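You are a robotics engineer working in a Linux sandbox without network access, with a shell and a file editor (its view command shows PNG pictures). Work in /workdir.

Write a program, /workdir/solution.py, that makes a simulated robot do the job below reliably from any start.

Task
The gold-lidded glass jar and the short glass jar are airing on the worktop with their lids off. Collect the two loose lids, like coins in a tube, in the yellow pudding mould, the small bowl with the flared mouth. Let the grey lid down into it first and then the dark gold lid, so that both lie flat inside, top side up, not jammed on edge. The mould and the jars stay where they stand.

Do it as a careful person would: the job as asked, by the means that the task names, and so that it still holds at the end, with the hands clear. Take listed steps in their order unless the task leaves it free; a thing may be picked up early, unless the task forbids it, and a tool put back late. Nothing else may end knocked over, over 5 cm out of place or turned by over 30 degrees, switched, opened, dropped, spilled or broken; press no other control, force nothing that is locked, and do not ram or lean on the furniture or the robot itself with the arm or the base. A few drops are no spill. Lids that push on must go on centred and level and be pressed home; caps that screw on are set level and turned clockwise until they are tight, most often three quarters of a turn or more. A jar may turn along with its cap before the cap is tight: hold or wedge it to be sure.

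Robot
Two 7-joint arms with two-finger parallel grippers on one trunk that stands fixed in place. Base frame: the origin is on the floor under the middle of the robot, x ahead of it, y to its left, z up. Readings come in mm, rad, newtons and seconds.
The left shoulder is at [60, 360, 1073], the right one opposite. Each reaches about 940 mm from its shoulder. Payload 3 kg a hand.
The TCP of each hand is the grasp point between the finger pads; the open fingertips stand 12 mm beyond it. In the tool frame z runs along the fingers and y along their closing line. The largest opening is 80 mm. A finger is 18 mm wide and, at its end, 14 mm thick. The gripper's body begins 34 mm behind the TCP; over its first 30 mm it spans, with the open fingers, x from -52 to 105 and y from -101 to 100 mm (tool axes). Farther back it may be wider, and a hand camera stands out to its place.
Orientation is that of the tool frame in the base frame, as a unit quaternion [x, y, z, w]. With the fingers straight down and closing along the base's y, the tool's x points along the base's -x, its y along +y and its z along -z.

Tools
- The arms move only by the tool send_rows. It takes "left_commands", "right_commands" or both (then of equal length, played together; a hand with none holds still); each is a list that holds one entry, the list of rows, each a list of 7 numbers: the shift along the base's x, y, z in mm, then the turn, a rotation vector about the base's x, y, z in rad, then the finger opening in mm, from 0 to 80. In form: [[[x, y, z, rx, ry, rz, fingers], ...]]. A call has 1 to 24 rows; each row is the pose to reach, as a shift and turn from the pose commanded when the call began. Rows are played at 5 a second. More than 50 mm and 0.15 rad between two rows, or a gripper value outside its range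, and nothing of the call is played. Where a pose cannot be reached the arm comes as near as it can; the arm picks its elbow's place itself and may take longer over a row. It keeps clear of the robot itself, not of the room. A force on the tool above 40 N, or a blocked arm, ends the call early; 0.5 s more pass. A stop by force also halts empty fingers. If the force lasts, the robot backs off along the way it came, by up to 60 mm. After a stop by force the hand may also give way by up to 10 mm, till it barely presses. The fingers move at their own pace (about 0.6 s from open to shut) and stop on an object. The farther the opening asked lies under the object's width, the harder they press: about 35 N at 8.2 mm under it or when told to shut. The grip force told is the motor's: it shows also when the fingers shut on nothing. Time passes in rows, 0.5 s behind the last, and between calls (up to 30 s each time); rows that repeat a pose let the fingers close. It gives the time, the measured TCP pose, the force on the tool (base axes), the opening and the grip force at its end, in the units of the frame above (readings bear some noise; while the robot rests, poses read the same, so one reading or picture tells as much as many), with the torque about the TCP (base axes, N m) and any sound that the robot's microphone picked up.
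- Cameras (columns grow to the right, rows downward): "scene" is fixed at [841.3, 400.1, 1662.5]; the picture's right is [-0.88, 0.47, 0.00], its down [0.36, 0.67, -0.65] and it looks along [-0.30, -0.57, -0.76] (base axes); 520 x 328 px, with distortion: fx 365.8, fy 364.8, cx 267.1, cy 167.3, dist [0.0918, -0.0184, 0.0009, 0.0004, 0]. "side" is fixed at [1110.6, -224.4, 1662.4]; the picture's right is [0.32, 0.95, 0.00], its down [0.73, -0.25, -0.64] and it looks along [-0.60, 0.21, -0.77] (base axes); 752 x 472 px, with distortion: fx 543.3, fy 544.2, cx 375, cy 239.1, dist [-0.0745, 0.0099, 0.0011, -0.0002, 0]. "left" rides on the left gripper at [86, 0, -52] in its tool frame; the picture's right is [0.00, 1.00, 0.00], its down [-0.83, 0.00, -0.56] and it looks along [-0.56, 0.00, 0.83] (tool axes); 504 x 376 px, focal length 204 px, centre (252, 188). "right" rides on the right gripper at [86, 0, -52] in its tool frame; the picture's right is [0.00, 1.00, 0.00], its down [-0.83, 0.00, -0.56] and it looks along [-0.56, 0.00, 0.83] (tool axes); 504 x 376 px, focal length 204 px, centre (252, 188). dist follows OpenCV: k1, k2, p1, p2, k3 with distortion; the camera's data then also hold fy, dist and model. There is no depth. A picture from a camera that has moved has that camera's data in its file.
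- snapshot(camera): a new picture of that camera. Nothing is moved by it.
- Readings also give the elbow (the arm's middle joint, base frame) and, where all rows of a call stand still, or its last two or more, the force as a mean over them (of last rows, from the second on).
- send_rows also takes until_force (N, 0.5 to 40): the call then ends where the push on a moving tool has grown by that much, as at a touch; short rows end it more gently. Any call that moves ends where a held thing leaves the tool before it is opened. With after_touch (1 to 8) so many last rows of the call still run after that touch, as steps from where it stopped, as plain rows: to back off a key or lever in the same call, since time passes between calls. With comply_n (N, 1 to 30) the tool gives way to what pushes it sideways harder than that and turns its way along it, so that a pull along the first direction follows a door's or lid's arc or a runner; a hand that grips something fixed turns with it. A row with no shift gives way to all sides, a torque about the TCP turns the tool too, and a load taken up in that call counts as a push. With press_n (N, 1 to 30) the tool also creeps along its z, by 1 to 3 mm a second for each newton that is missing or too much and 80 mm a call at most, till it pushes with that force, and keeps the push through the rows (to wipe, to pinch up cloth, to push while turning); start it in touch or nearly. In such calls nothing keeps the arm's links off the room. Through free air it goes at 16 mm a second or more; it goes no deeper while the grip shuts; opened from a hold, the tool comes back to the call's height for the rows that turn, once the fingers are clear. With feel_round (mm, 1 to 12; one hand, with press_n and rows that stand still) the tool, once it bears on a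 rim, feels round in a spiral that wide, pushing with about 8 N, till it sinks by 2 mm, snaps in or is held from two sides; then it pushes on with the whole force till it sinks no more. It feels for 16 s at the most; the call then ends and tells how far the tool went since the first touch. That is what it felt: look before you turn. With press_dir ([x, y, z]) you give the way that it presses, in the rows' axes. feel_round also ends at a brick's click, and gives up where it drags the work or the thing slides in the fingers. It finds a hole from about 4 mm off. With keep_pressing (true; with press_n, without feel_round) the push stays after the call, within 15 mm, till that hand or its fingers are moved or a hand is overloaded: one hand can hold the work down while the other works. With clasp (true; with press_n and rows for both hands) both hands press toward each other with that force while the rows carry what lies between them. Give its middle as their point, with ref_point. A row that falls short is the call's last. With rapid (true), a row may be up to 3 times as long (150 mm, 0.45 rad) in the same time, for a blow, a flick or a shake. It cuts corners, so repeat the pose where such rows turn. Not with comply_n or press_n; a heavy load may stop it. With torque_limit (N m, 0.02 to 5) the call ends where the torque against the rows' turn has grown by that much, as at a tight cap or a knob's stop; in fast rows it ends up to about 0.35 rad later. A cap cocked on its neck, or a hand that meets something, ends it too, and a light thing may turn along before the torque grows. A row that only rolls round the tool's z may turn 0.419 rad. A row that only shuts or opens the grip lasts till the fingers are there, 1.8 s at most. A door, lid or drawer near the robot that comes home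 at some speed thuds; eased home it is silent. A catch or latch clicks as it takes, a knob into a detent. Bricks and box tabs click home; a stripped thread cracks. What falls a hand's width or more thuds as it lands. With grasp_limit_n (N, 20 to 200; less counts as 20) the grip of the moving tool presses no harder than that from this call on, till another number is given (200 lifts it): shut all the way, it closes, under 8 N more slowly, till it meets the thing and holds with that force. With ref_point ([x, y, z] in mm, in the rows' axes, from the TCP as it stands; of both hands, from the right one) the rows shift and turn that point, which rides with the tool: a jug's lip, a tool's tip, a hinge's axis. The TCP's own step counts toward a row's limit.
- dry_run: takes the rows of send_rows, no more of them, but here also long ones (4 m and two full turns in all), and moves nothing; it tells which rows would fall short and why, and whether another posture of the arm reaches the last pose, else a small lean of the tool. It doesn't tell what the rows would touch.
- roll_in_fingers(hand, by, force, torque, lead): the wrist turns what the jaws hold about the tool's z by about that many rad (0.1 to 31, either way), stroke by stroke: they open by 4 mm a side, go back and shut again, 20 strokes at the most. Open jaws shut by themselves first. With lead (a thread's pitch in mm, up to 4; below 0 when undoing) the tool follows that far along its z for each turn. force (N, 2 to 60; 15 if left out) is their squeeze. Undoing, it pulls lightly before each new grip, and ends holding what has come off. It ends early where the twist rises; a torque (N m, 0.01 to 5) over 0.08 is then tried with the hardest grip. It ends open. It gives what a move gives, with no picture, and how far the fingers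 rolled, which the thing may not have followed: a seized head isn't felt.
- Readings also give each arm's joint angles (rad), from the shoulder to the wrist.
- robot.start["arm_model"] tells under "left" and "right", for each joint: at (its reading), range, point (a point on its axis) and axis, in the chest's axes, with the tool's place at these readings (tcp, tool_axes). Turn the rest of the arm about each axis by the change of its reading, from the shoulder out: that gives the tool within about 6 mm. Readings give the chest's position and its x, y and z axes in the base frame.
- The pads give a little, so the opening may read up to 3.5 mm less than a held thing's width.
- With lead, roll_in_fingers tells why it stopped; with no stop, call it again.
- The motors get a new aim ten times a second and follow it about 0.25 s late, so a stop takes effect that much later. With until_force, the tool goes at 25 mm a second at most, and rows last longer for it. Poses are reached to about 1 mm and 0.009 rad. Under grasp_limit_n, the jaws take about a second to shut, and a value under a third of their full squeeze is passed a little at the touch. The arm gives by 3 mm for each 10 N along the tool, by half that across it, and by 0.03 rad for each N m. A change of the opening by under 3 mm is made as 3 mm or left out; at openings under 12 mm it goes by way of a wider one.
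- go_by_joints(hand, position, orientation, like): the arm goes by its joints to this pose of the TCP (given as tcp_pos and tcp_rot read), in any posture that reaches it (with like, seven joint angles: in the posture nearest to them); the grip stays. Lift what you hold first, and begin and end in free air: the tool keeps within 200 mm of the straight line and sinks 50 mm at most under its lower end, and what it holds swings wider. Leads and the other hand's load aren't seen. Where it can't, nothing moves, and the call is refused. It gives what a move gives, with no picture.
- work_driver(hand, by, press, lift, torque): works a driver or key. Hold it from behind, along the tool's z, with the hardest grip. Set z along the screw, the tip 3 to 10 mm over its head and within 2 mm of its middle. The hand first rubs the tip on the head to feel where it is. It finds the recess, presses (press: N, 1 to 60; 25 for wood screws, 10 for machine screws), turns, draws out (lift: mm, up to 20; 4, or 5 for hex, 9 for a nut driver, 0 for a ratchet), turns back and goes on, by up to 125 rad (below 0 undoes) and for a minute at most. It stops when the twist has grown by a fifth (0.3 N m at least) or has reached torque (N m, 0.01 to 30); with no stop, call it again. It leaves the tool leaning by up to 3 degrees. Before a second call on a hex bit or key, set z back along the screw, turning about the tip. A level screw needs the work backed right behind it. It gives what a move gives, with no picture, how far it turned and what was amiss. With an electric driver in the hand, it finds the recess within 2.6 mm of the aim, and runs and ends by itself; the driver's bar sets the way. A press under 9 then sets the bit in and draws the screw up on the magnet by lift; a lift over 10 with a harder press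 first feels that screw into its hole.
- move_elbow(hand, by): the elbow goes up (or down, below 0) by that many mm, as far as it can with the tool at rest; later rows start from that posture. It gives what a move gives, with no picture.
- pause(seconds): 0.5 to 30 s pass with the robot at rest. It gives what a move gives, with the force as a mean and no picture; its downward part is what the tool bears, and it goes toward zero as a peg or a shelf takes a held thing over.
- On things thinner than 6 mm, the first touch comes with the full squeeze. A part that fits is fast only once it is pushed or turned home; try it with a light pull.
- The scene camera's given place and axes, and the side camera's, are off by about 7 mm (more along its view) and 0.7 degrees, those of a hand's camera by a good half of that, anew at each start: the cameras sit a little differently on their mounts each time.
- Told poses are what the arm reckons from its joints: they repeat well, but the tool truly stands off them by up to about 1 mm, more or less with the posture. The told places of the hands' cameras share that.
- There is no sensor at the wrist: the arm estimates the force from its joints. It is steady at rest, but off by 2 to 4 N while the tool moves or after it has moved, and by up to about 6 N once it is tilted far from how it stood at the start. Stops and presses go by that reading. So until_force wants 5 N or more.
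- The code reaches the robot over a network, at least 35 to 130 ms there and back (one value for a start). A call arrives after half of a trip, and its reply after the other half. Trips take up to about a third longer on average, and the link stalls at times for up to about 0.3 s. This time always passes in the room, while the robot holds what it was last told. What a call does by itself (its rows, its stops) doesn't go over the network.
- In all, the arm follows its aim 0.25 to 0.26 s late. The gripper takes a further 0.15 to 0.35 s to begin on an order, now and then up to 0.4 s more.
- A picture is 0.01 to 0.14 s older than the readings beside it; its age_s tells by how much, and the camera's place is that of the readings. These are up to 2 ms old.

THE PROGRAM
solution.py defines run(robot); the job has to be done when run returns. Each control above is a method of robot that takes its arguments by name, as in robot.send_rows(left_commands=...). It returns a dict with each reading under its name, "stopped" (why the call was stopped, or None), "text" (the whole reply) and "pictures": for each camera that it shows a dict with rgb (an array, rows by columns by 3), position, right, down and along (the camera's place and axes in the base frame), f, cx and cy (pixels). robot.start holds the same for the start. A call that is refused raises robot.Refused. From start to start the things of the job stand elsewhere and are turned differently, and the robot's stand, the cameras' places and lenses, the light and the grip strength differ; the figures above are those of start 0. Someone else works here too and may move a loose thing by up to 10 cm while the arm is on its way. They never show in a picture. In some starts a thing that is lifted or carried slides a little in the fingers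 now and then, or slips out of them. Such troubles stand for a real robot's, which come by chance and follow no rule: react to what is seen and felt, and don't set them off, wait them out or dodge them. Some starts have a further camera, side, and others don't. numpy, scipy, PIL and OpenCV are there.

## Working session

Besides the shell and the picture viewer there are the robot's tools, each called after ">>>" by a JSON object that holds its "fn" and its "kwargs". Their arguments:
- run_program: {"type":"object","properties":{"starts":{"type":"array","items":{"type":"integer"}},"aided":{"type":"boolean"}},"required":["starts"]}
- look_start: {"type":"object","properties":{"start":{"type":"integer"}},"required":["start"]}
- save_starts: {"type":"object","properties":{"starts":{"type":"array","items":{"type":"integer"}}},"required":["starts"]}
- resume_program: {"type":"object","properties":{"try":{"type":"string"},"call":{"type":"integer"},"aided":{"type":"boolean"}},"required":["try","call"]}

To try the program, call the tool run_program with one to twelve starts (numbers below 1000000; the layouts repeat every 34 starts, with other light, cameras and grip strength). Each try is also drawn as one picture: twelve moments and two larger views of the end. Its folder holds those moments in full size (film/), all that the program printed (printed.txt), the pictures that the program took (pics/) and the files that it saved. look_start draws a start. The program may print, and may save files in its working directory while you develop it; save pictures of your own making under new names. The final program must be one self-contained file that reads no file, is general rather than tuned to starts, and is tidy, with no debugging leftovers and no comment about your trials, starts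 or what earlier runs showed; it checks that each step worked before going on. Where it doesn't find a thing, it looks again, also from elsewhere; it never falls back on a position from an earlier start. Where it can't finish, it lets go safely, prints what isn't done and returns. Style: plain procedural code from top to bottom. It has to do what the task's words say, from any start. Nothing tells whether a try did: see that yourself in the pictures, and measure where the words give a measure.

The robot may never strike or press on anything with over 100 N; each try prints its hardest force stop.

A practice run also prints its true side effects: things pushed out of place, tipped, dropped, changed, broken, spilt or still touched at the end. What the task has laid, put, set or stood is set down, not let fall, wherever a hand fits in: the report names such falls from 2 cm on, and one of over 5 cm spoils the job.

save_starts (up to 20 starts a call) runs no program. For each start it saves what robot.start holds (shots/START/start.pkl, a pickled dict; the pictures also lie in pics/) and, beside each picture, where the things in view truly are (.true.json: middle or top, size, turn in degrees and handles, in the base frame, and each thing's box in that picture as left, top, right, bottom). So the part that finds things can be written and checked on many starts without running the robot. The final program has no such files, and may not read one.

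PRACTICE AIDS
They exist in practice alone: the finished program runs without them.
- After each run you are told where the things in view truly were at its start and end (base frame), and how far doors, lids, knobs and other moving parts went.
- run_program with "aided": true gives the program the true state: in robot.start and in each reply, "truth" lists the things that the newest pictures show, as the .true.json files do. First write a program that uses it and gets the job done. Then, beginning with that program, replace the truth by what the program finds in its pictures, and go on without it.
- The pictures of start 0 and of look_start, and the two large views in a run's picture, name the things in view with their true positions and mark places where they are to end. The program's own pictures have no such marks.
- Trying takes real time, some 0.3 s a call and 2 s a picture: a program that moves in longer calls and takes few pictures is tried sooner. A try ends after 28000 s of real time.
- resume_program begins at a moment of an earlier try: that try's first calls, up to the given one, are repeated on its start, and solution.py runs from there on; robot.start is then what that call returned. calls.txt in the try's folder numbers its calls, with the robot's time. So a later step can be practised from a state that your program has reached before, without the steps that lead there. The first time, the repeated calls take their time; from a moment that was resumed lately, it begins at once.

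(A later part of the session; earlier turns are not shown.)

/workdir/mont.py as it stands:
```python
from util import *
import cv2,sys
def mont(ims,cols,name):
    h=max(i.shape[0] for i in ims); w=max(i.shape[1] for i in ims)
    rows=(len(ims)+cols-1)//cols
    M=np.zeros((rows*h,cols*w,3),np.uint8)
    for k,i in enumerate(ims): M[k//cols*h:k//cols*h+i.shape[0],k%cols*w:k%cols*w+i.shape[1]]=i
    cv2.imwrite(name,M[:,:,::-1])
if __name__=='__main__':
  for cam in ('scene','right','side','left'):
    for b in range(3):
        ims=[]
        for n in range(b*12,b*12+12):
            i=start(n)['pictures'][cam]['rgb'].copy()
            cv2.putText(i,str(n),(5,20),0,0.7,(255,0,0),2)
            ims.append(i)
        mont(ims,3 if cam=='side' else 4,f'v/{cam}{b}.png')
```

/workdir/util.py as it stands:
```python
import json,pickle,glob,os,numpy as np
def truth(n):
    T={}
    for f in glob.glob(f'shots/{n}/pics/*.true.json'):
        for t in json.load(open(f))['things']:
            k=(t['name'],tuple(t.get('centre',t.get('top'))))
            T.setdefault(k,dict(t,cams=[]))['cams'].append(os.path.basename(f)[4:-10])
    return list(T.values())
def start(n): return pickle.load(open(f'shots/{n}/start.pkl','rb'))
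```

View /workdir/v/scene0.png

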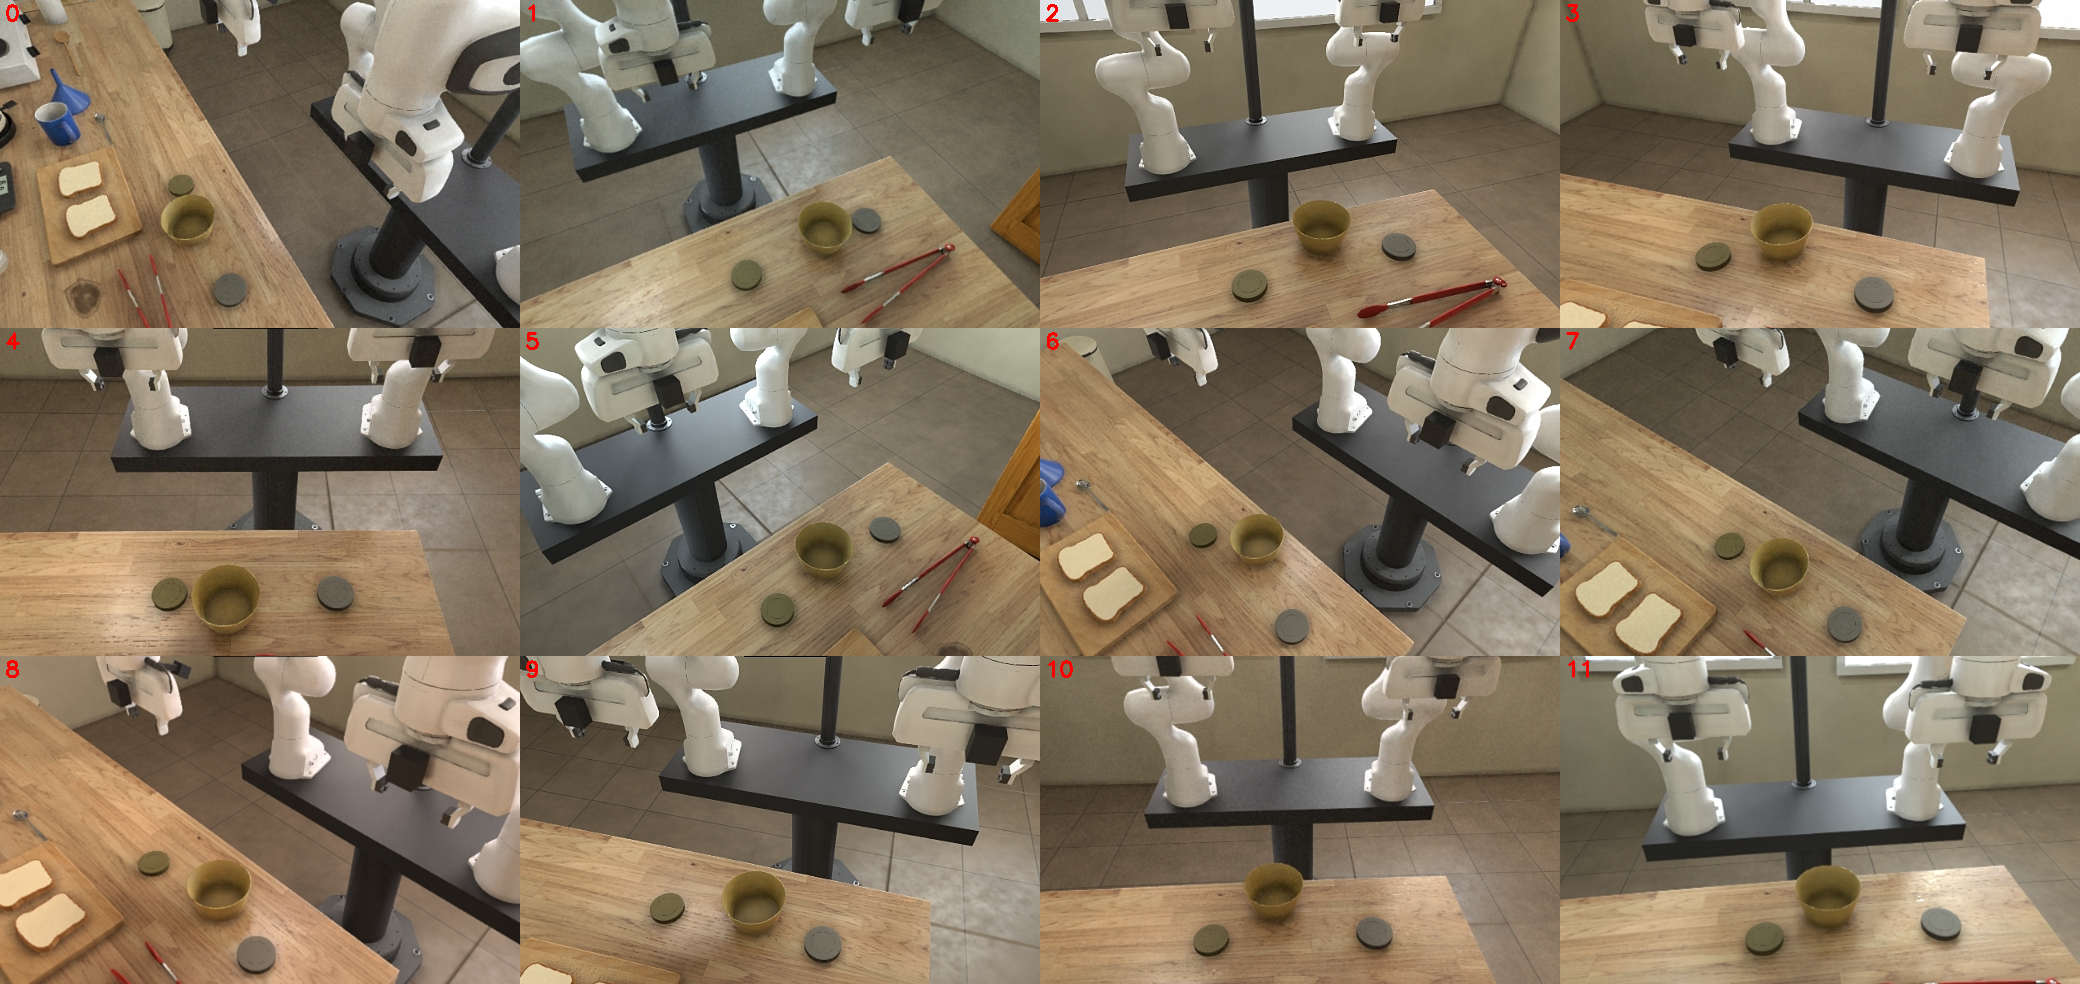

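View /workdir/v/right0.png

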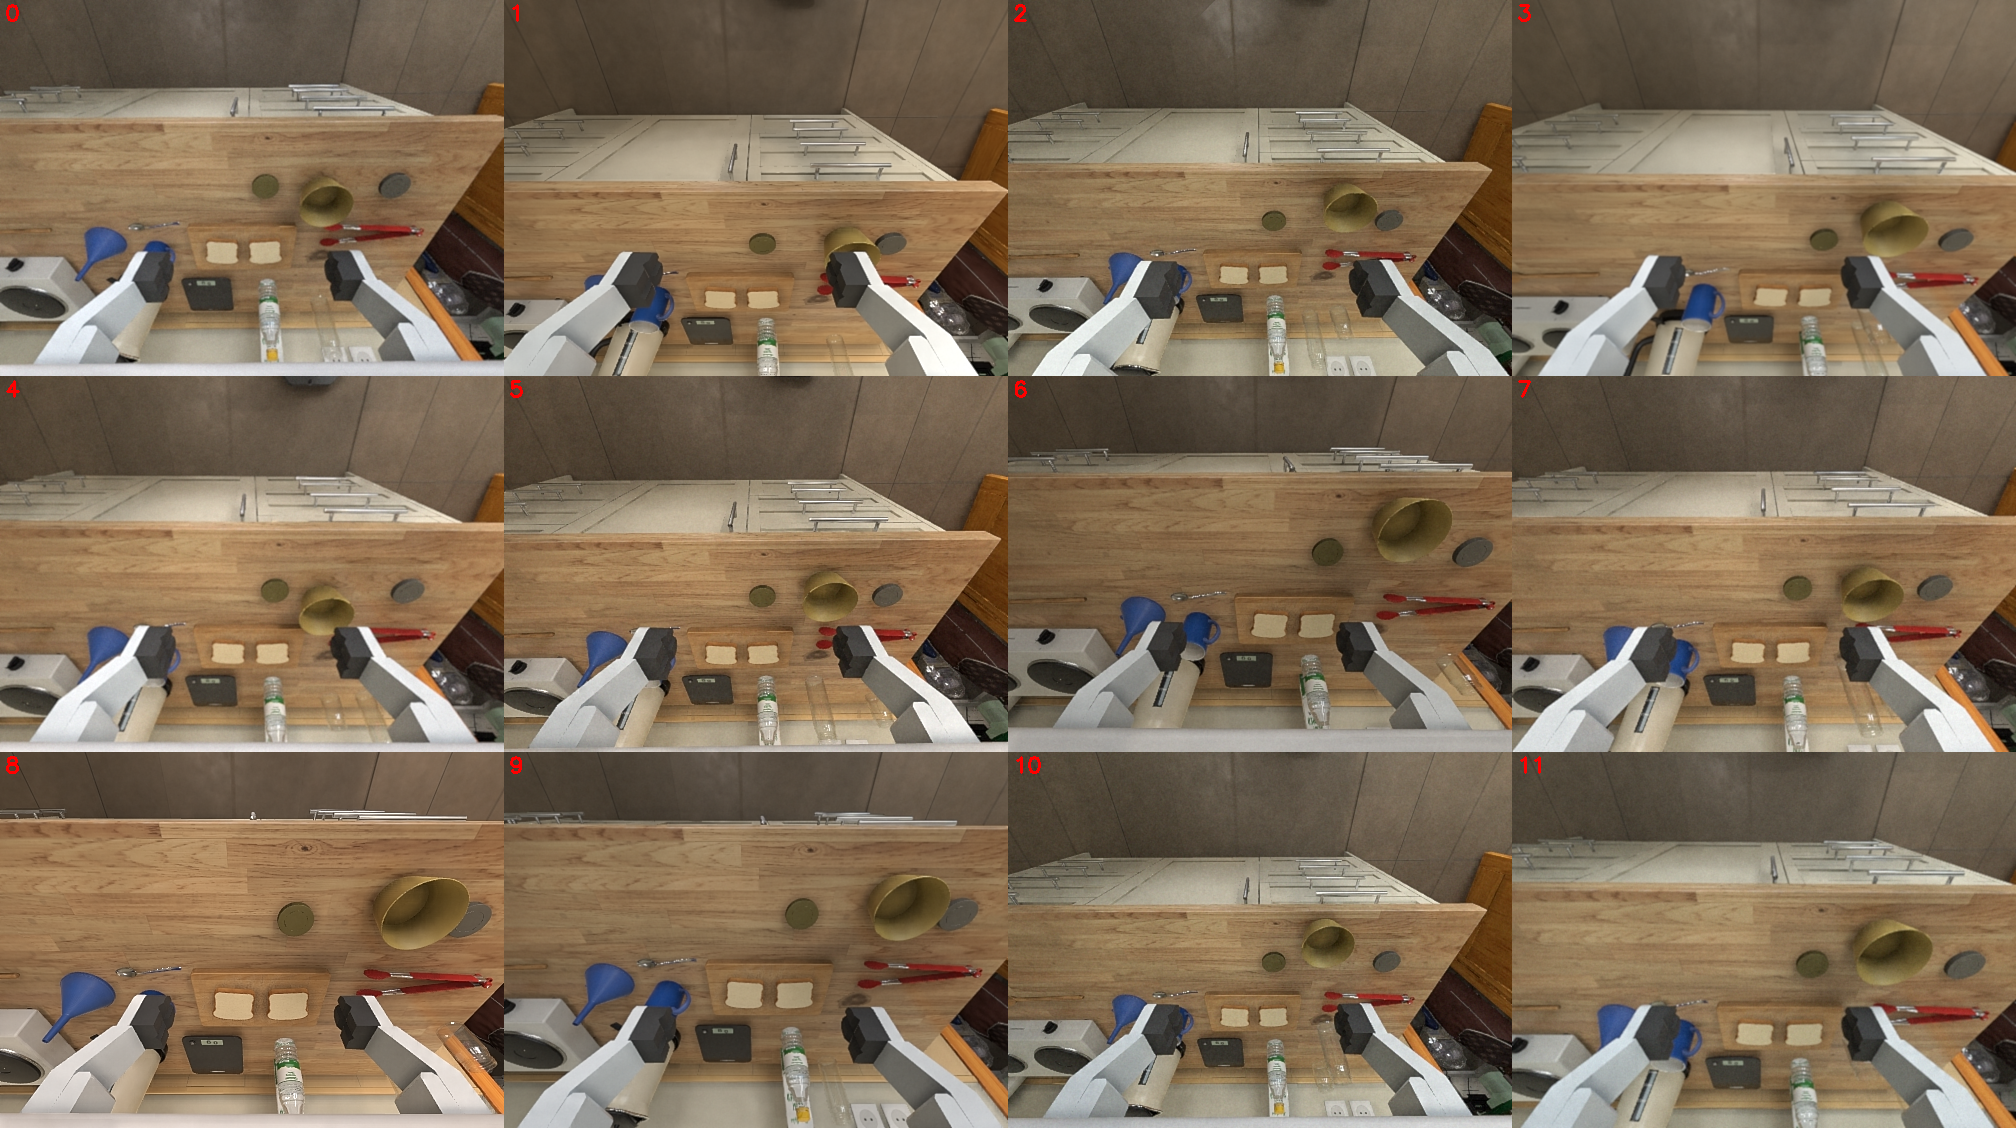

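```bash
cd /workdir; python3 -c "
from util import *
for n in range(34):
    T=truth(n)
    m=np.array([t for t in T if t['name']=='flan mould'][0]['top'][:2])
    L=sorted([t for t in T if t['name']=='jar lid'],key=lambda t:-t['size'][0])
    g=np.array(L[0]['centre'][:2]);o=np.array(L[1]['centre'][:2])
    d=lambda p,s:round(np.hypot(p[0]-60,p[1]-s*360))
    print(n,m,'mould L/R',d(m,1),d(m,-1),'grey',d(g,1),d(g,-1),'gold',d(o,1),d(o,-1),'gaps',round(np.linalg.norm(m-g)),round(np.linalg.norm(m-o)), 'kitchen',m-g)
print({t['name'] for n in range(40) for t in truth(n)})
"
cat > solution.py <<'E'
import numpy as np, cv2
from scipy.spatial.transform import Rotation as Rot
DOWN=Rot.from_quat([0,1,0,0])
def run(robot):
    st=dict(robot.start)
    def pose(h): return np.array(st[h+'_tcp_pos']),Rot.from_quat(st[h+'_tcp_rot'])
    def go(h,p,R,g,**kw):
        for it in range(3):
            p0,R0=pose(h)
            d=np.array(p)-p0; w=(R*R0.inv()).as_rotvec()
            n=int(max(np.linalg.norm(d)/40,np.linalg.norm(w)/0.13))+1
            m=min(n,23)
            rows=[list(d*(k+1)/n)+list(w*(k+1)/n)+[g] for k in range(m)]
            rows.append(rows[-1])
            r=robot.send_rows(**{h+'_commands':[rows]},**kw)
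            st.update(r)
            if m==n: break
        print(h,p,'->',st[h+'_tcp_pos'],r['stopped'],list(r['pictures']))
        return r
    T=robot.start['truth']; print(T)
    m=np.array([t for t in T if t['name']=='flan mould'][0]['top'])
    r=robot.dry_run(left_commands=[[[330,-130,-280,0,0,0,80]]]); print(r)
    r=robot.dry_run(left_commands=[[[200,-130,-280,0,0,0,80]]]); print(r)
    r=go('right',m+[30,0,200],DOWN,80); print(r['text'])
    robot.snapshot(camera='right')
    r=go('right',m+[20,0,110],DOWN,80)
    robot.snapshot(camera='right')
    r=go('right',m+[-40,0,90],DOWN,80)
    robot.snapshot(camera='right')
    r=go('right',m+[-130,0,90],DOWN,80)
    r=robot.snapshot(camera='right'); print(r['text'], r.keys())
    r=go('right',m+[-160,0,20],Rot.from_euler('y',-10,degrees=True)*DOWN*Rot.from_euler('z',0),80) if 0 else None
    r=go('right',[600,-130,1100],DOWN,68)
    # left camera looks at right hand
    R=Rot.from_euler('z',-90,degrees=True)*Rot.from_euler('y',-50,degrees=True)*DOWN
    r=go('left',[600,130,1160],R,80)
    robot.snapshot(camera='left')
    for a in (45,90):
        r=go('right',[600,-130,1100],Rot.from_euler('z',a,degrees=True)*DOWN,68)
        robot.snapshot(camera='left')
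    r=go('right',[600,-70,1100],Rot.from_euler('z',90,degrees=True)*DOWN,68)
    robot.snapshot(camera='left')
E
```

```text
0 [781. -76.] mould L/R 843 775 grey 747 838 gold 903 716 gaps 177 136 kitchen [  21. -176.]
1 [801.  34.] mould L/R 810 839 grey 779 907 gold 913 776 gaps 116 194 kitchen [  -9. -116.]
2 [737. -43.] mould L/R 788 748 grey 794 880 gold 942 765 gaps 161 182 kitchen [ -73. -143.]
3 [741. -46.] mould L/R 793 750 grey 779 907 gold 913 776 gaps 208 133 kitchen [ -69. -196.]
4 [741. -99.] mould L/R 821 729 grey 700 796 gold 865 667 gaps 201 115 kitchen [  31. -199.]
5 [731. -15.] mould L/R 769 754 grey 731 866 gold 872 728 gaps 168 148 kitchen [ -29. -165.]
6 [689. -38.] mould L/R 744 707 grey 731 866 gold 872 728 gaps 201 141 kitchen [ -71. -188.]
7 [749. -68.] mould L/R 811 748 grey 747 838 gold 903 716 gaps 168 142 kitchen [ -11. -168.]
8 [677.  18.] mould L/R 705 724 grey 683 826 gold 832 680 gaps 136 181 kitchen [ -33. -132.]
9 [677.  10.] mould L/R 709 719 grey 683 826 gold 832 680 gaps 144 173 kitchen [ -33. -140.]
10 [723. -42.] mould L/R 775 735 grey 779 907 gold 913 776 gaps 211 147 kitchen [ -87. -192.]
11 [652.   6.] mould L/R 690 696 grey 669 858 gold 802 696 gaps 202 130 kitchen [ -58. -194.]
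12 [703. -50.] mould L/R 763 714 grey 747 838 gold 903 716 gaps 160 170 kitchen [ -57. -150.]
13 [682. -15.] mould L/R 726 711 grey 731 866 gold 872 728 gaps 183 165 kitchen [ -78. -165.]
14 [657.   7.] mould L/R 694 701 grey 683 826 gold 832 680 gaps 153 175 kitchen [ -53. -143.]
15 [775.  21.] mould L/R 791 810 grey 767 936 gold 885 791 gaps 182 136 kitchen [ -35. -179.]
16 [717. -16.] mould L/R 757 742 grey 779 907 gold 913 776 gaps 190 171 kitchen [ -93. -166.]
17 [782. -11.] mould L/R 812 802 grey 747 838 gold 903 716 gaps 113 200 kitchen [  22. -111.]
18 [665. -69.] mould L/R 742 671 grey 747 838 gold 903 716 gaps 194 170 kitchen [ -95. -169.]
19 [863.  37.] mould L/R 866 896 grey 779 907 gold 913 776 gaps 125 204 kitchen [  53. -113.]
20 [713. -23.] mould L/R 757 735 grey 683 826 gold 832 680 gaps 173 137 kitchen [   3. -173.]
21 [758.  -9.] mould L/R 790 781 grey 779 907 gold 913 776 gaps 167 160 kitchen [ -52. -159.]
22 [717. -42.] mould L/R 770 730 grey 794 880 gold 942 765 gaps 170 192 kitchen [ -93. -142.]
23 [847.  16.] mould L/R 859 872 grey 779 907 gold 913 776 gaps 139 180 kitchen [  37. -134.]
24 [813. -18.] mould L/R 843 827 grey 794 880 gold 942 765 gaps 118 192 kitchen [   3. -118.]
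25 [776. -34.] mould L/R 817 787 grey 731 866 gold 872 728 gaps 185 127 kitchen [  16. -184.]
26 [657.  32.] mould L/R 681 714 grey 669 858 gold 802 696 gaps 176 152 kitchen [ -53. -168.]
27 [674.  15.] mould L/R 704 719 grey 731 866 gold 872 728 gaps 160 195 kitchen [ -86. -135.]
28 [678. -75.] mould L/R 756 681 grey 700 796 gold 865 667 gaps 178 139 kitchen [ -32. -175.]
29 [744. -12.] mould L/R 779 767 grey 731 866 gold 872 728 gaps 163 149 kitchen [ -16. -162.]
30 [674. -84.] mould L/R 758 673 grey 747 838 gold 903 716 gaps 203 153 kitchen [ -86. -184.]
31 [755.  19.] mould L/R 774 792 grey 718 896 gold 843 743 gaps 181 129 kitchen [  -5. -181.]
32 [863.  26.] mould L/R 870 891 grey 779 907 gold 913 776 gaps 135 193 kitchen [  53. -124.]
33 [644.  29.] mould L/R 671 702 grey 669 858 gold 802 696 gaps 183 154 kitchen [ -66. -171.]
{'teaspoon', 'jar lid', 'tongs', 'mug', 'pudding mould', 'slice of bread', 'flan mould', 'wooden board'}
```

>>> {"fn": "run_program", "kwargs": {"starts": [5], "aided": true}}

```text
start 5: the program ran to its end; ended at 18 s after 19 calls; force stops 0; side effects: none; picture: runs/003_start5/film.png
truly, at the start (base frame, mm): jar lid middle [760.0, 150.0, 906.0], turned -90.0 degrees; flan mould top [731.0, -15.0, 904.0], turned 22.0 degrees; jar lid middle [760.0, -160.0, 906.0], turned -90.0 degrees; pudding mould middle [731.0, -15.0, 930.0], turned 22.0 degrees; tongs middle [925.0, 135.0, 915.0], turned -87.0 degrees
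truly, at the end (base frame, mm): jar lid middle [760.0, 150.0, 906.0], turned -90.0 degrees; flan mould top [731.0, -15.0, 904.0], turned 22.0 degrees; jar lid middle [760.0, -160.0, 906.0], turned -90.0 degrees; pudding mould middle [731.0, -15.0, 930.0], turned 22.0 degrees; tongs middle [925.0, 135.0, 915.0], turned -87.0 degrees; slice of bread middle [974.0, -156.0, 924.0]; wooden board middle [975.0, -220.0, 909.0], turned -90.0 degrees
truly, parts that move: top left kitchen bench drawer slides from 0 (shut) to 635 (open) mm: 0 at the start, 0 to 0 on the way, 0 at the end; second left kitchen bench drawer slides from 0 (shut) to 635 (open) mm: 0 at the start, 0 to 0 on the way, 0 at the end
oes with the tool turned by [0.0, -0.524, 0.0] rad about the base axes)', 'left hand would fall short': 'row 1 (row 1: the arm is stretched; short by 9.0 mm and 0.0 rad; no clear posture reaches the last pose from here; it does with the tool turned by [0.0, -0.524, 0.0] rad about the base axes)', 'truth': [{'name': 'jar lid', 'centre': [760.0, 150.0, 906.0], 'size': [70.0, 68.0, 12.0], 'yaw': -90.0, 'tilt': 0, 'foot_top_z': [900.0, 912.0]}, {'name': 'flan mould', 'top': [731.0, -15.0, 904.0], 'size': [65.0, 65.0], 'yaw': 22.0}, {'name': 'jar lid', 'centre': [760.0, -160.0, 906.0], 'size': [66.0, 65.0, 12.0], 'yaw': -90.0, 'tilt': 0, 'foot_top_z': [900.0, 912.0]}, {'name': 'pudding mould', 'centre': [731.0, -15.0, 930.0], 'size': [120.0, 114.0, 61.0], 'yaw': 22.0, 'tilt': 0, 'foot_top_z': [900.0, 961.0]}, {'name': 'tongs', 'centre': [925.0, 135.0, 915.0], 'size': [269.0, 45.0, 30.0], 'yaw': -87.0, 'tilt': 0, 'foot_top_z': [900.0, 930.0], 'handles': [[909.0, 166.0, 915.0]]}], 'pictures': {}}
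right [ 761.  -15. 1104.] -> [746.9, -23.5, 1109.5] None []
time: 2.6
left_tcp_pos: [614.3, 197.3, 1222.3]
left_tcp_rot: [0.0, 1.0, 0.0, 0.0]
left_ft_force: [0.1, 0.2, -0.4]
left_ft_torque: [-0.09, 0.01, 0.0]
left_finger_gap: 80.0
left_gripper_force: 0.1
left_joint angles: [0.201, 0.054, 0.089, 1.613, -0.005, 1.473, 0.29]
left_elbow: [155.9, 332.9, 1384.1]
right_tcp_pos: [746.9, -23.5, 1109.5]
right_tcp_rot: [0.0, 1.0, 0.001, 0.0]
right_ft_force: [-1.6, -1.3, 0.9]
right_ft_torque: [-0.12, -0.22, 0.03]
right_finger_gap: 80.0
right_gripper_force: 0.0
right_joint angles: [0.403, 0.962, 0.171, 0.489, -0.14, 1.696, 0.485]
right_elbow: [336.0, -227.3, 1186.9]
right hand out of reach, approached as far as the arm can: row 9 (row 9: the arm is stretched; short by 18.0 mm and 0.0 rad)
right joints allow a turn about the tool's z of: [1.571, -4.189]
chest position: [0.0, -0.1, 1073.0]
chest axes: [[1.0, 0.0001, -0.0001], [-0.0001, 1.0, 0.0], [0.0001, 0.0, 1.0]]
right [ 751.  -15. 1014.] -> [751.2, -15.2, 1014.3] None []
right [691. -15. 994.] -> [690.4, -14.9, 993.9] None []
right [601. -15. 994.] -> [601.1, -15.3, 993.9] None []
taken dict_keys(['stopped', 'text', 'taken', 'truth', 'pictures'])
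right [600, -130, 1100] -> [600.5, -129.9, 1100.3] None []
left [600, 130, 1160] -> [600.4, 130.6, 1160.5] None []
right [600, -130, 1100] -> [599.7, -129.9, 1099.8] None []
right [600, -130, 1100] -> [600.8, -130.1, 1100.3] None []
right [600, -70, 1100] -> [599.6, -69.9, 1099.9] None []
```

```bash
cd /workdir; ls runs/003_start5 runs/003_start5/pics; cut -c1-600 runs/003_start5/printed.txt | head -8; cat runs/003_start5/calls.txt | cut -c1-200
```

```text
runs/003_start5:
calls.txt
film
film.png
pics
printed.txt
solution.py

runs/003_start5/pics:
000_left.json
000_left.png
000_right.json
000_right.png
000_scene.json
000_scene.png
000_side.json
000_side.png
004_right.json
004_right.png
006_right.json
006_right.png
009_right.json
009_right.png
011_right.json
011_right.png
015_left.json
015_left.png
017_left.json
017_left.png
019_left.json
019_left.png
022_left.json
022_left.png
[{'name': 'jar lid', 'centre': [760.0, 150.0, 906.0], 'size': [70.0, 68.0, 12.0], 'yaw': -90.0, 'tilt': 0, 'foot_top_z': [900.0, 912.0]}, {'name': 'flan mould', 'top': [731.0, -15.0, 904.0], 'size': [65.0, 65.0], 'yaw': 22.0}, {'name': 'jar lid', 'centre': [760.0, -160.0, 906.0], 'size': [66.0, 65.0, 12.0], 'yaw': -90.0, 'tilt': 0, 'foot_top_z': [900.0, 912.0]}, {'name': 'pudding mould', 'centre': [731.0, -15.0, 930.0], 'size': [120.0, 114.0, 61.0], 'yaw': 22.0, 'tilt': 0, 'foot_top_z': [900.0, 961.0]}, {'name': 'tongs', 'centre': [925.0, 135.0, 915.0], 'size': [269.0, 45.0, 30.0], 'yaw': -87.
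{'stopped': None, 'text': 'left hand would fall short: row 1 (row 1: the arm is stretched; short by 191.0 mm and 0.0 rad; no clear posture reaches the last pose from here)', 'left hand would fall short': 'row 1 (row 1: the arm is stretched; short by 191.0 mm and 0.0 rad; no clear posture reaches the last pose from here)', 'truth': [{'name': 'jar lid', 'centre': [760.0, 150.0, 906.0], 'size': [70.0, 68.0, 12.0], 'yaw': -90.0, 'tilt': 0, 'foot_top_z': [900.0, 912.0]}, {'name': 'flan mould', 'top': [731.0, -15.0, 904.0], 'size': [65.0, 65.0], 'yaw': 22.0}, {'name': 'jar lid', 'centre': [760.0, -1
{'stopped': None, 'text': 'left hand would fall short: row 1 (row 1: the arm is stretched; short by 9.0 mm and 0.0 rad; no clear posture reaches the last pose from here; it does with the tool turned by [0.0, -0.524, 0.0] rad about the base axes)', 'left hand would fall short': 'row 1 (row 1: the arm is stretched; short by 9.0 mm and 0.0 rad; no clear posture reaches the last pose from here; it does with the tool turned by [0.0, -0.524, 0.0] rad about the base axes)', 'truth': [{'name': 'jar lid', 'centre': [760.0, 150.0, 906.0], 'size': [70.0, 68.0, 12.0], 'yaw': -90.0, 'tilt': 0, 'foot_top_z'
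right [ 761.  -15. 1104.] -> [746.9, -23.5, 1109.5] None []
time: 2.6
left_tcp_pos: [614.3, 197.3, 1222.3]
left_tcp_rot: [0.0, 1.0, 0.0, 0.0]
left_ft_force: [0.1, 0.2, -0.4]
1 0.1 s dry_run
2 0.1 s dry_run
3 2.6 s send_rows
4 2.7 s snapshot
5 4.1 s send_rows
6 4.2 s snapshot
7 5.5 s send_rows
8 5.6 s snapshot
9 7.0 s send_rows
10 7.0 s snapshot
11 8.6 s send_rows
12 12.2 s send_rows
13 12.2 s snapshot
14 14.4 s send_rows
15 14.5 s snapshot
16 16.7 s send_rows
17 16.8 s snapshot
18 17.9 s send_rows
19 18.0 s snapshot
```

```bash
cd /workdir; cat > mr.py <<'E'
import cv2,sys,glob,numpy as np
from mont import mont
def load(f): return cv2.imread(f)[:,:,::-1].copy()
if __name__=='__main__':
    out,sc,cols=sys.argv[1],float(sys.argv[2]),int(sys.argv[3])
    ims=[]
    for f in sys.argv[4:]:
        i=cv2.resize(load(f),None,fx=sc,fy=sc,interpolation=cv2.INTER_CUBIC)
        cv2.putText(i,f.split('/')[1][-12:]+' '+f.split('/')[-1][:-4],(5,14),0,0.5,(255,0,0),1); ims.append(i)
    mont(ims,cols,out)
E
python3 mr.py v/a.png 1.8 2 runs/003_start5/pics/0{04,06,09,11}_right.png;python3 mr.py v/b.png 1.8 2 runs/003_start5/pics/0{15,17,19,22}_left.png
```

```text
(no output)
```

View /workdir/v/a.png

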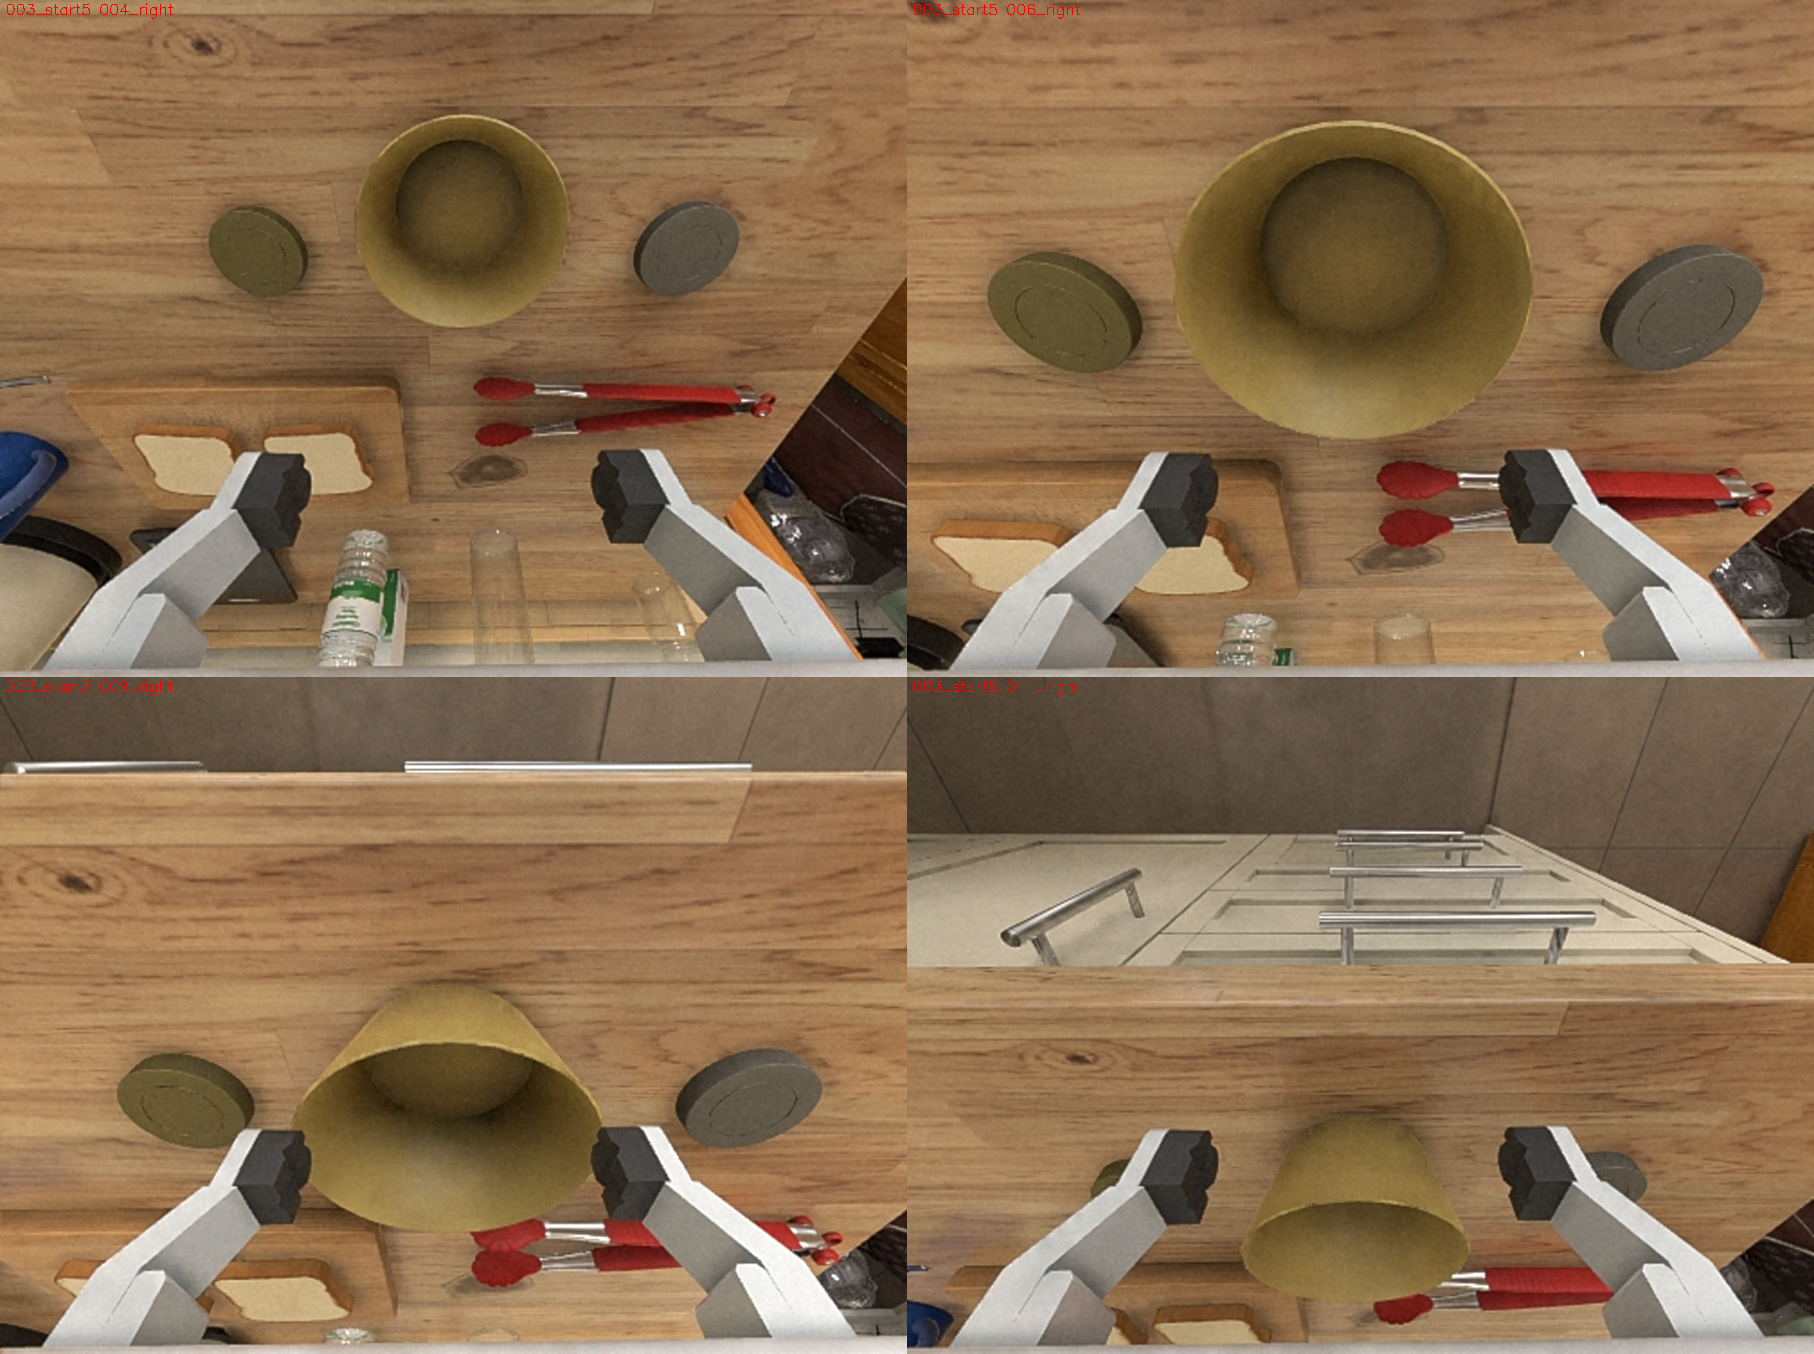

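View /workdir/v/b.png

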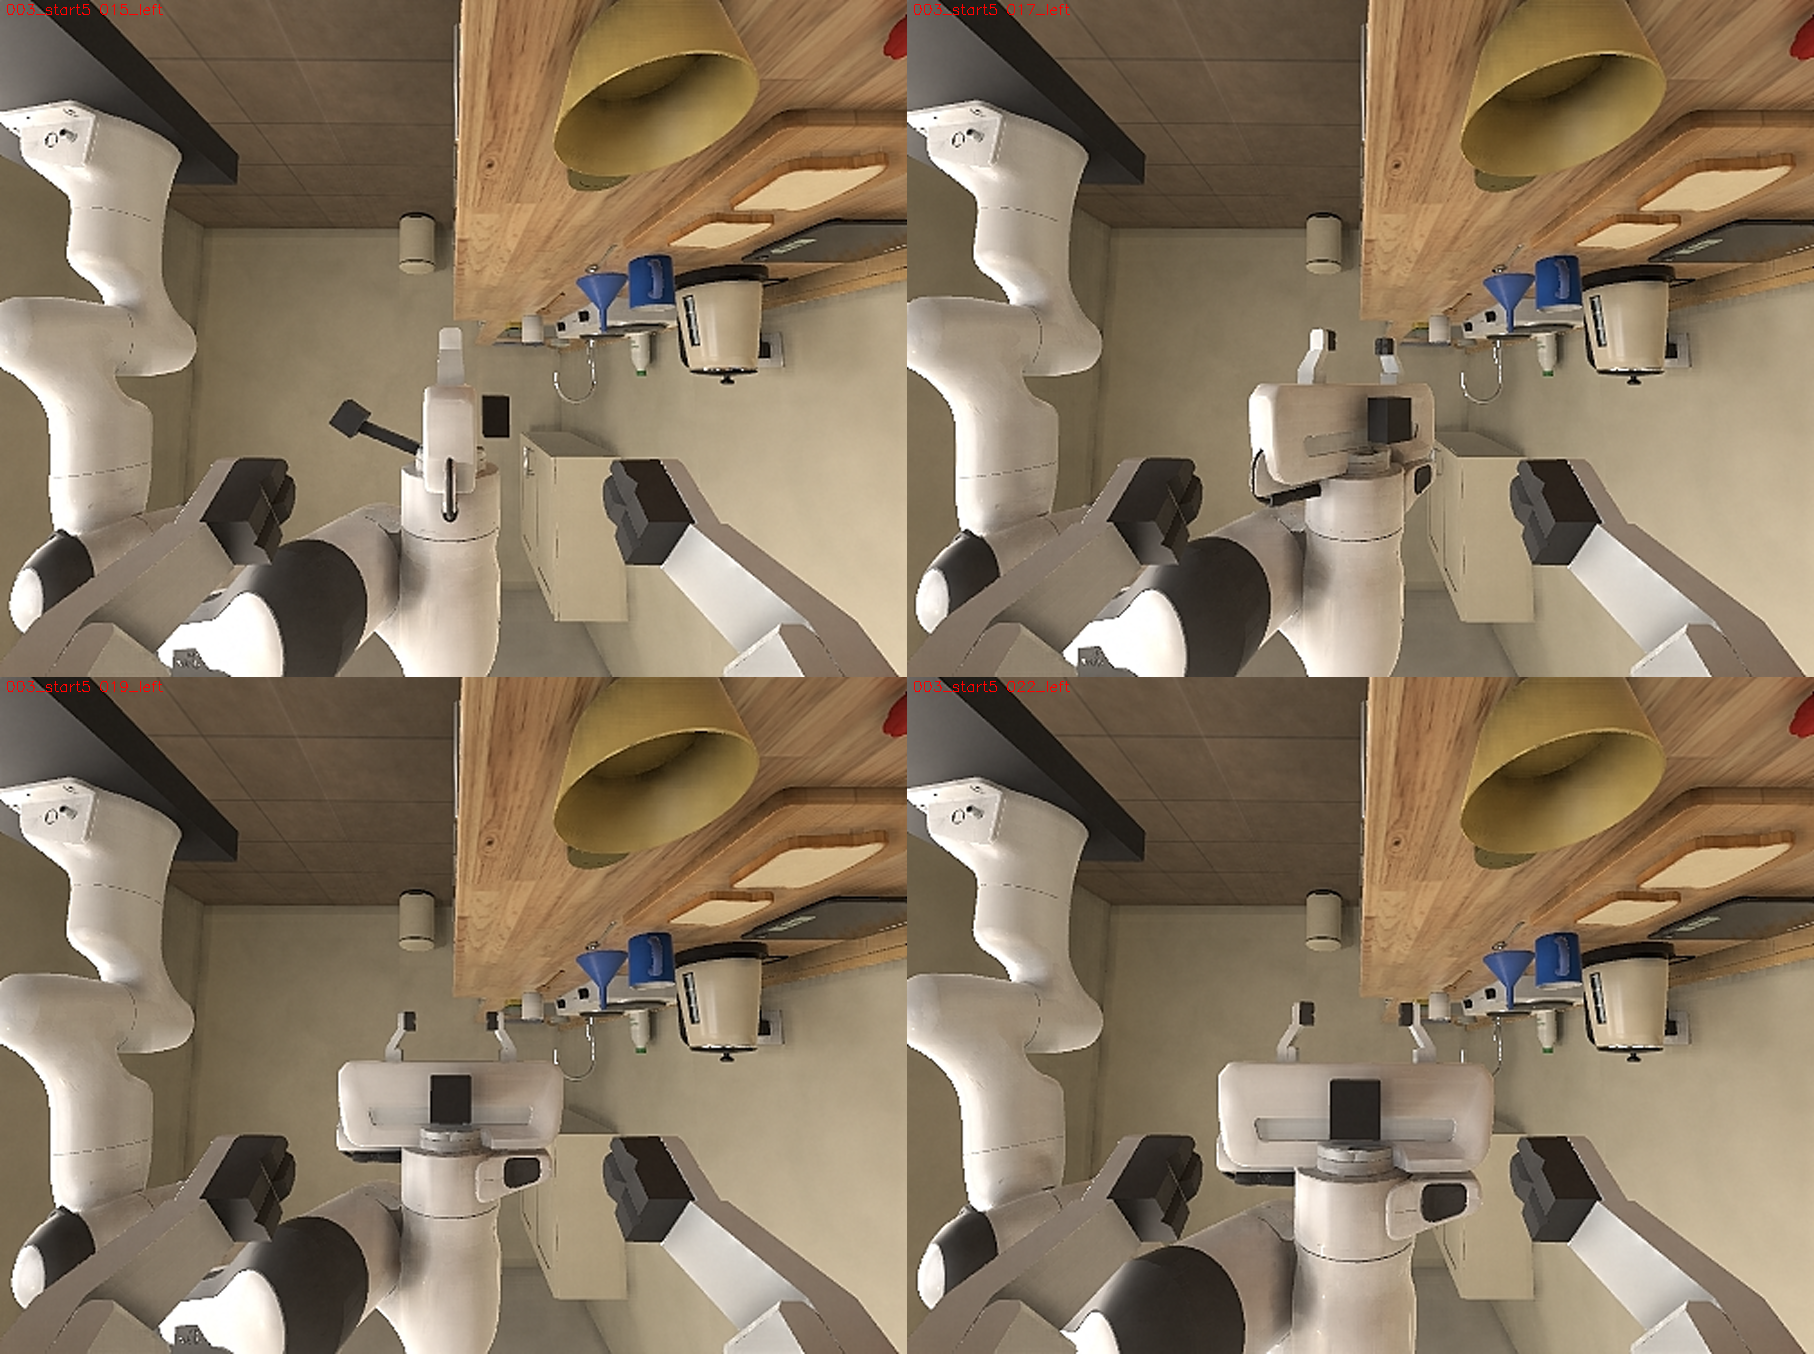

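```bash
cd /workdir; cat >> util.py <<'E'
import cv2
def loadpic(f):
    c=json.load(open(f[:-4]+'.json'))
    for k in ('position','right','down','along'): c[k]=np.array(c[k])
    c['rgb']=cv2.imread(f)[:,:,::-1].copy()
    return c
def proj(c,P):
    d=np.asarray(P,float)-c['position']; z=d@c['along']; x=d@c['right']/z; y=d@c['down']/z
    if c.get('dist') is not None:
        k1,k2,p1,p2,k3=c['dist']; r=x*x+y*y; s=1+k1*r+k2*r*r+k3*r**3
        x,y=x*s+2*p1*x*y+p2*(r+2*x*x),y*s+p1*(r+2*y*y)+2*p2*x*y
    return np.stack([c['cx']+c['f']*x,c['cy']+c.get('fy',c['f'])*y],-1)
def rect(c,o,u,v,ur,vr,s):
    U,V=np.meshgrid(np.arange(ur[0],ur[1],1/s),np.arange(vr[0],vr[1],1/s))
    P=np.array(o,float)+U[...,None]*np.array(u)+V[...,None]*np.array(v)
    q=proj(c,P).astype(np.float32)-0.5
    im=cv2.remap(c['rgb'],q[...,0],q[...,1],cv2.INTER_CUBIC)
    g=im.copy()
    for a in range(int(np.ceil(ur[0]/10))*10,int(ur[1]),10):
        x=int((a-ur[0])*s); cv2.line(g,(x,0),(x,9999),(0,255,255),1); cv2.putText(im,str(a),(x+1,10),0,0.35,(255,0,0));cv2.putText(g,str(a),(x+1,10),0,0.35,(255,0,0))
    for a in range(int(np.ceil(vr[0]/10))*10,int(vr[1]),10):
        x=int((a-vr[0])*s); cv2.line(g,(0,x),(9999,x),(0,255,255),1); cv2.putText(im,str(a),(0,x-1),0,0.35,(255,0,0));cv2.putText(g,str(a),(0,x-1),0,0.35,(255,0,0))
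    return cv2.addWeighted(im,0.7,g,0.3,0)
E
python3 -c "
from util import *
from mont import mont
D='runs/003_start5/pics/'
a=rect(loadpic(D+'022_left.png'),[599.6,-69.9+9,1099.9],[1,0,0],[0,0,1],(-110,110),(-20,70),6)
b=rect(loadpic(D+'015_left.png'),[600.5,-129.9+20,1100.3],[1,0,0],[0,0,1],(-140,80),(-20,110),6)
cv2.imwrite('v/a.png',np.vstack([a,b])[:,:,::-1])
c=loadpic(D+'006_right.png');c2=loadpic(D+'004_right.png')
mont([rect(k,[731,-15,z],[0,1,0],[1,0,0],(-70,70),(-70,70),5) for k in (c,c2) for z in (904,961)],2,'v/b.png')
"
```

```text
(no output)
```

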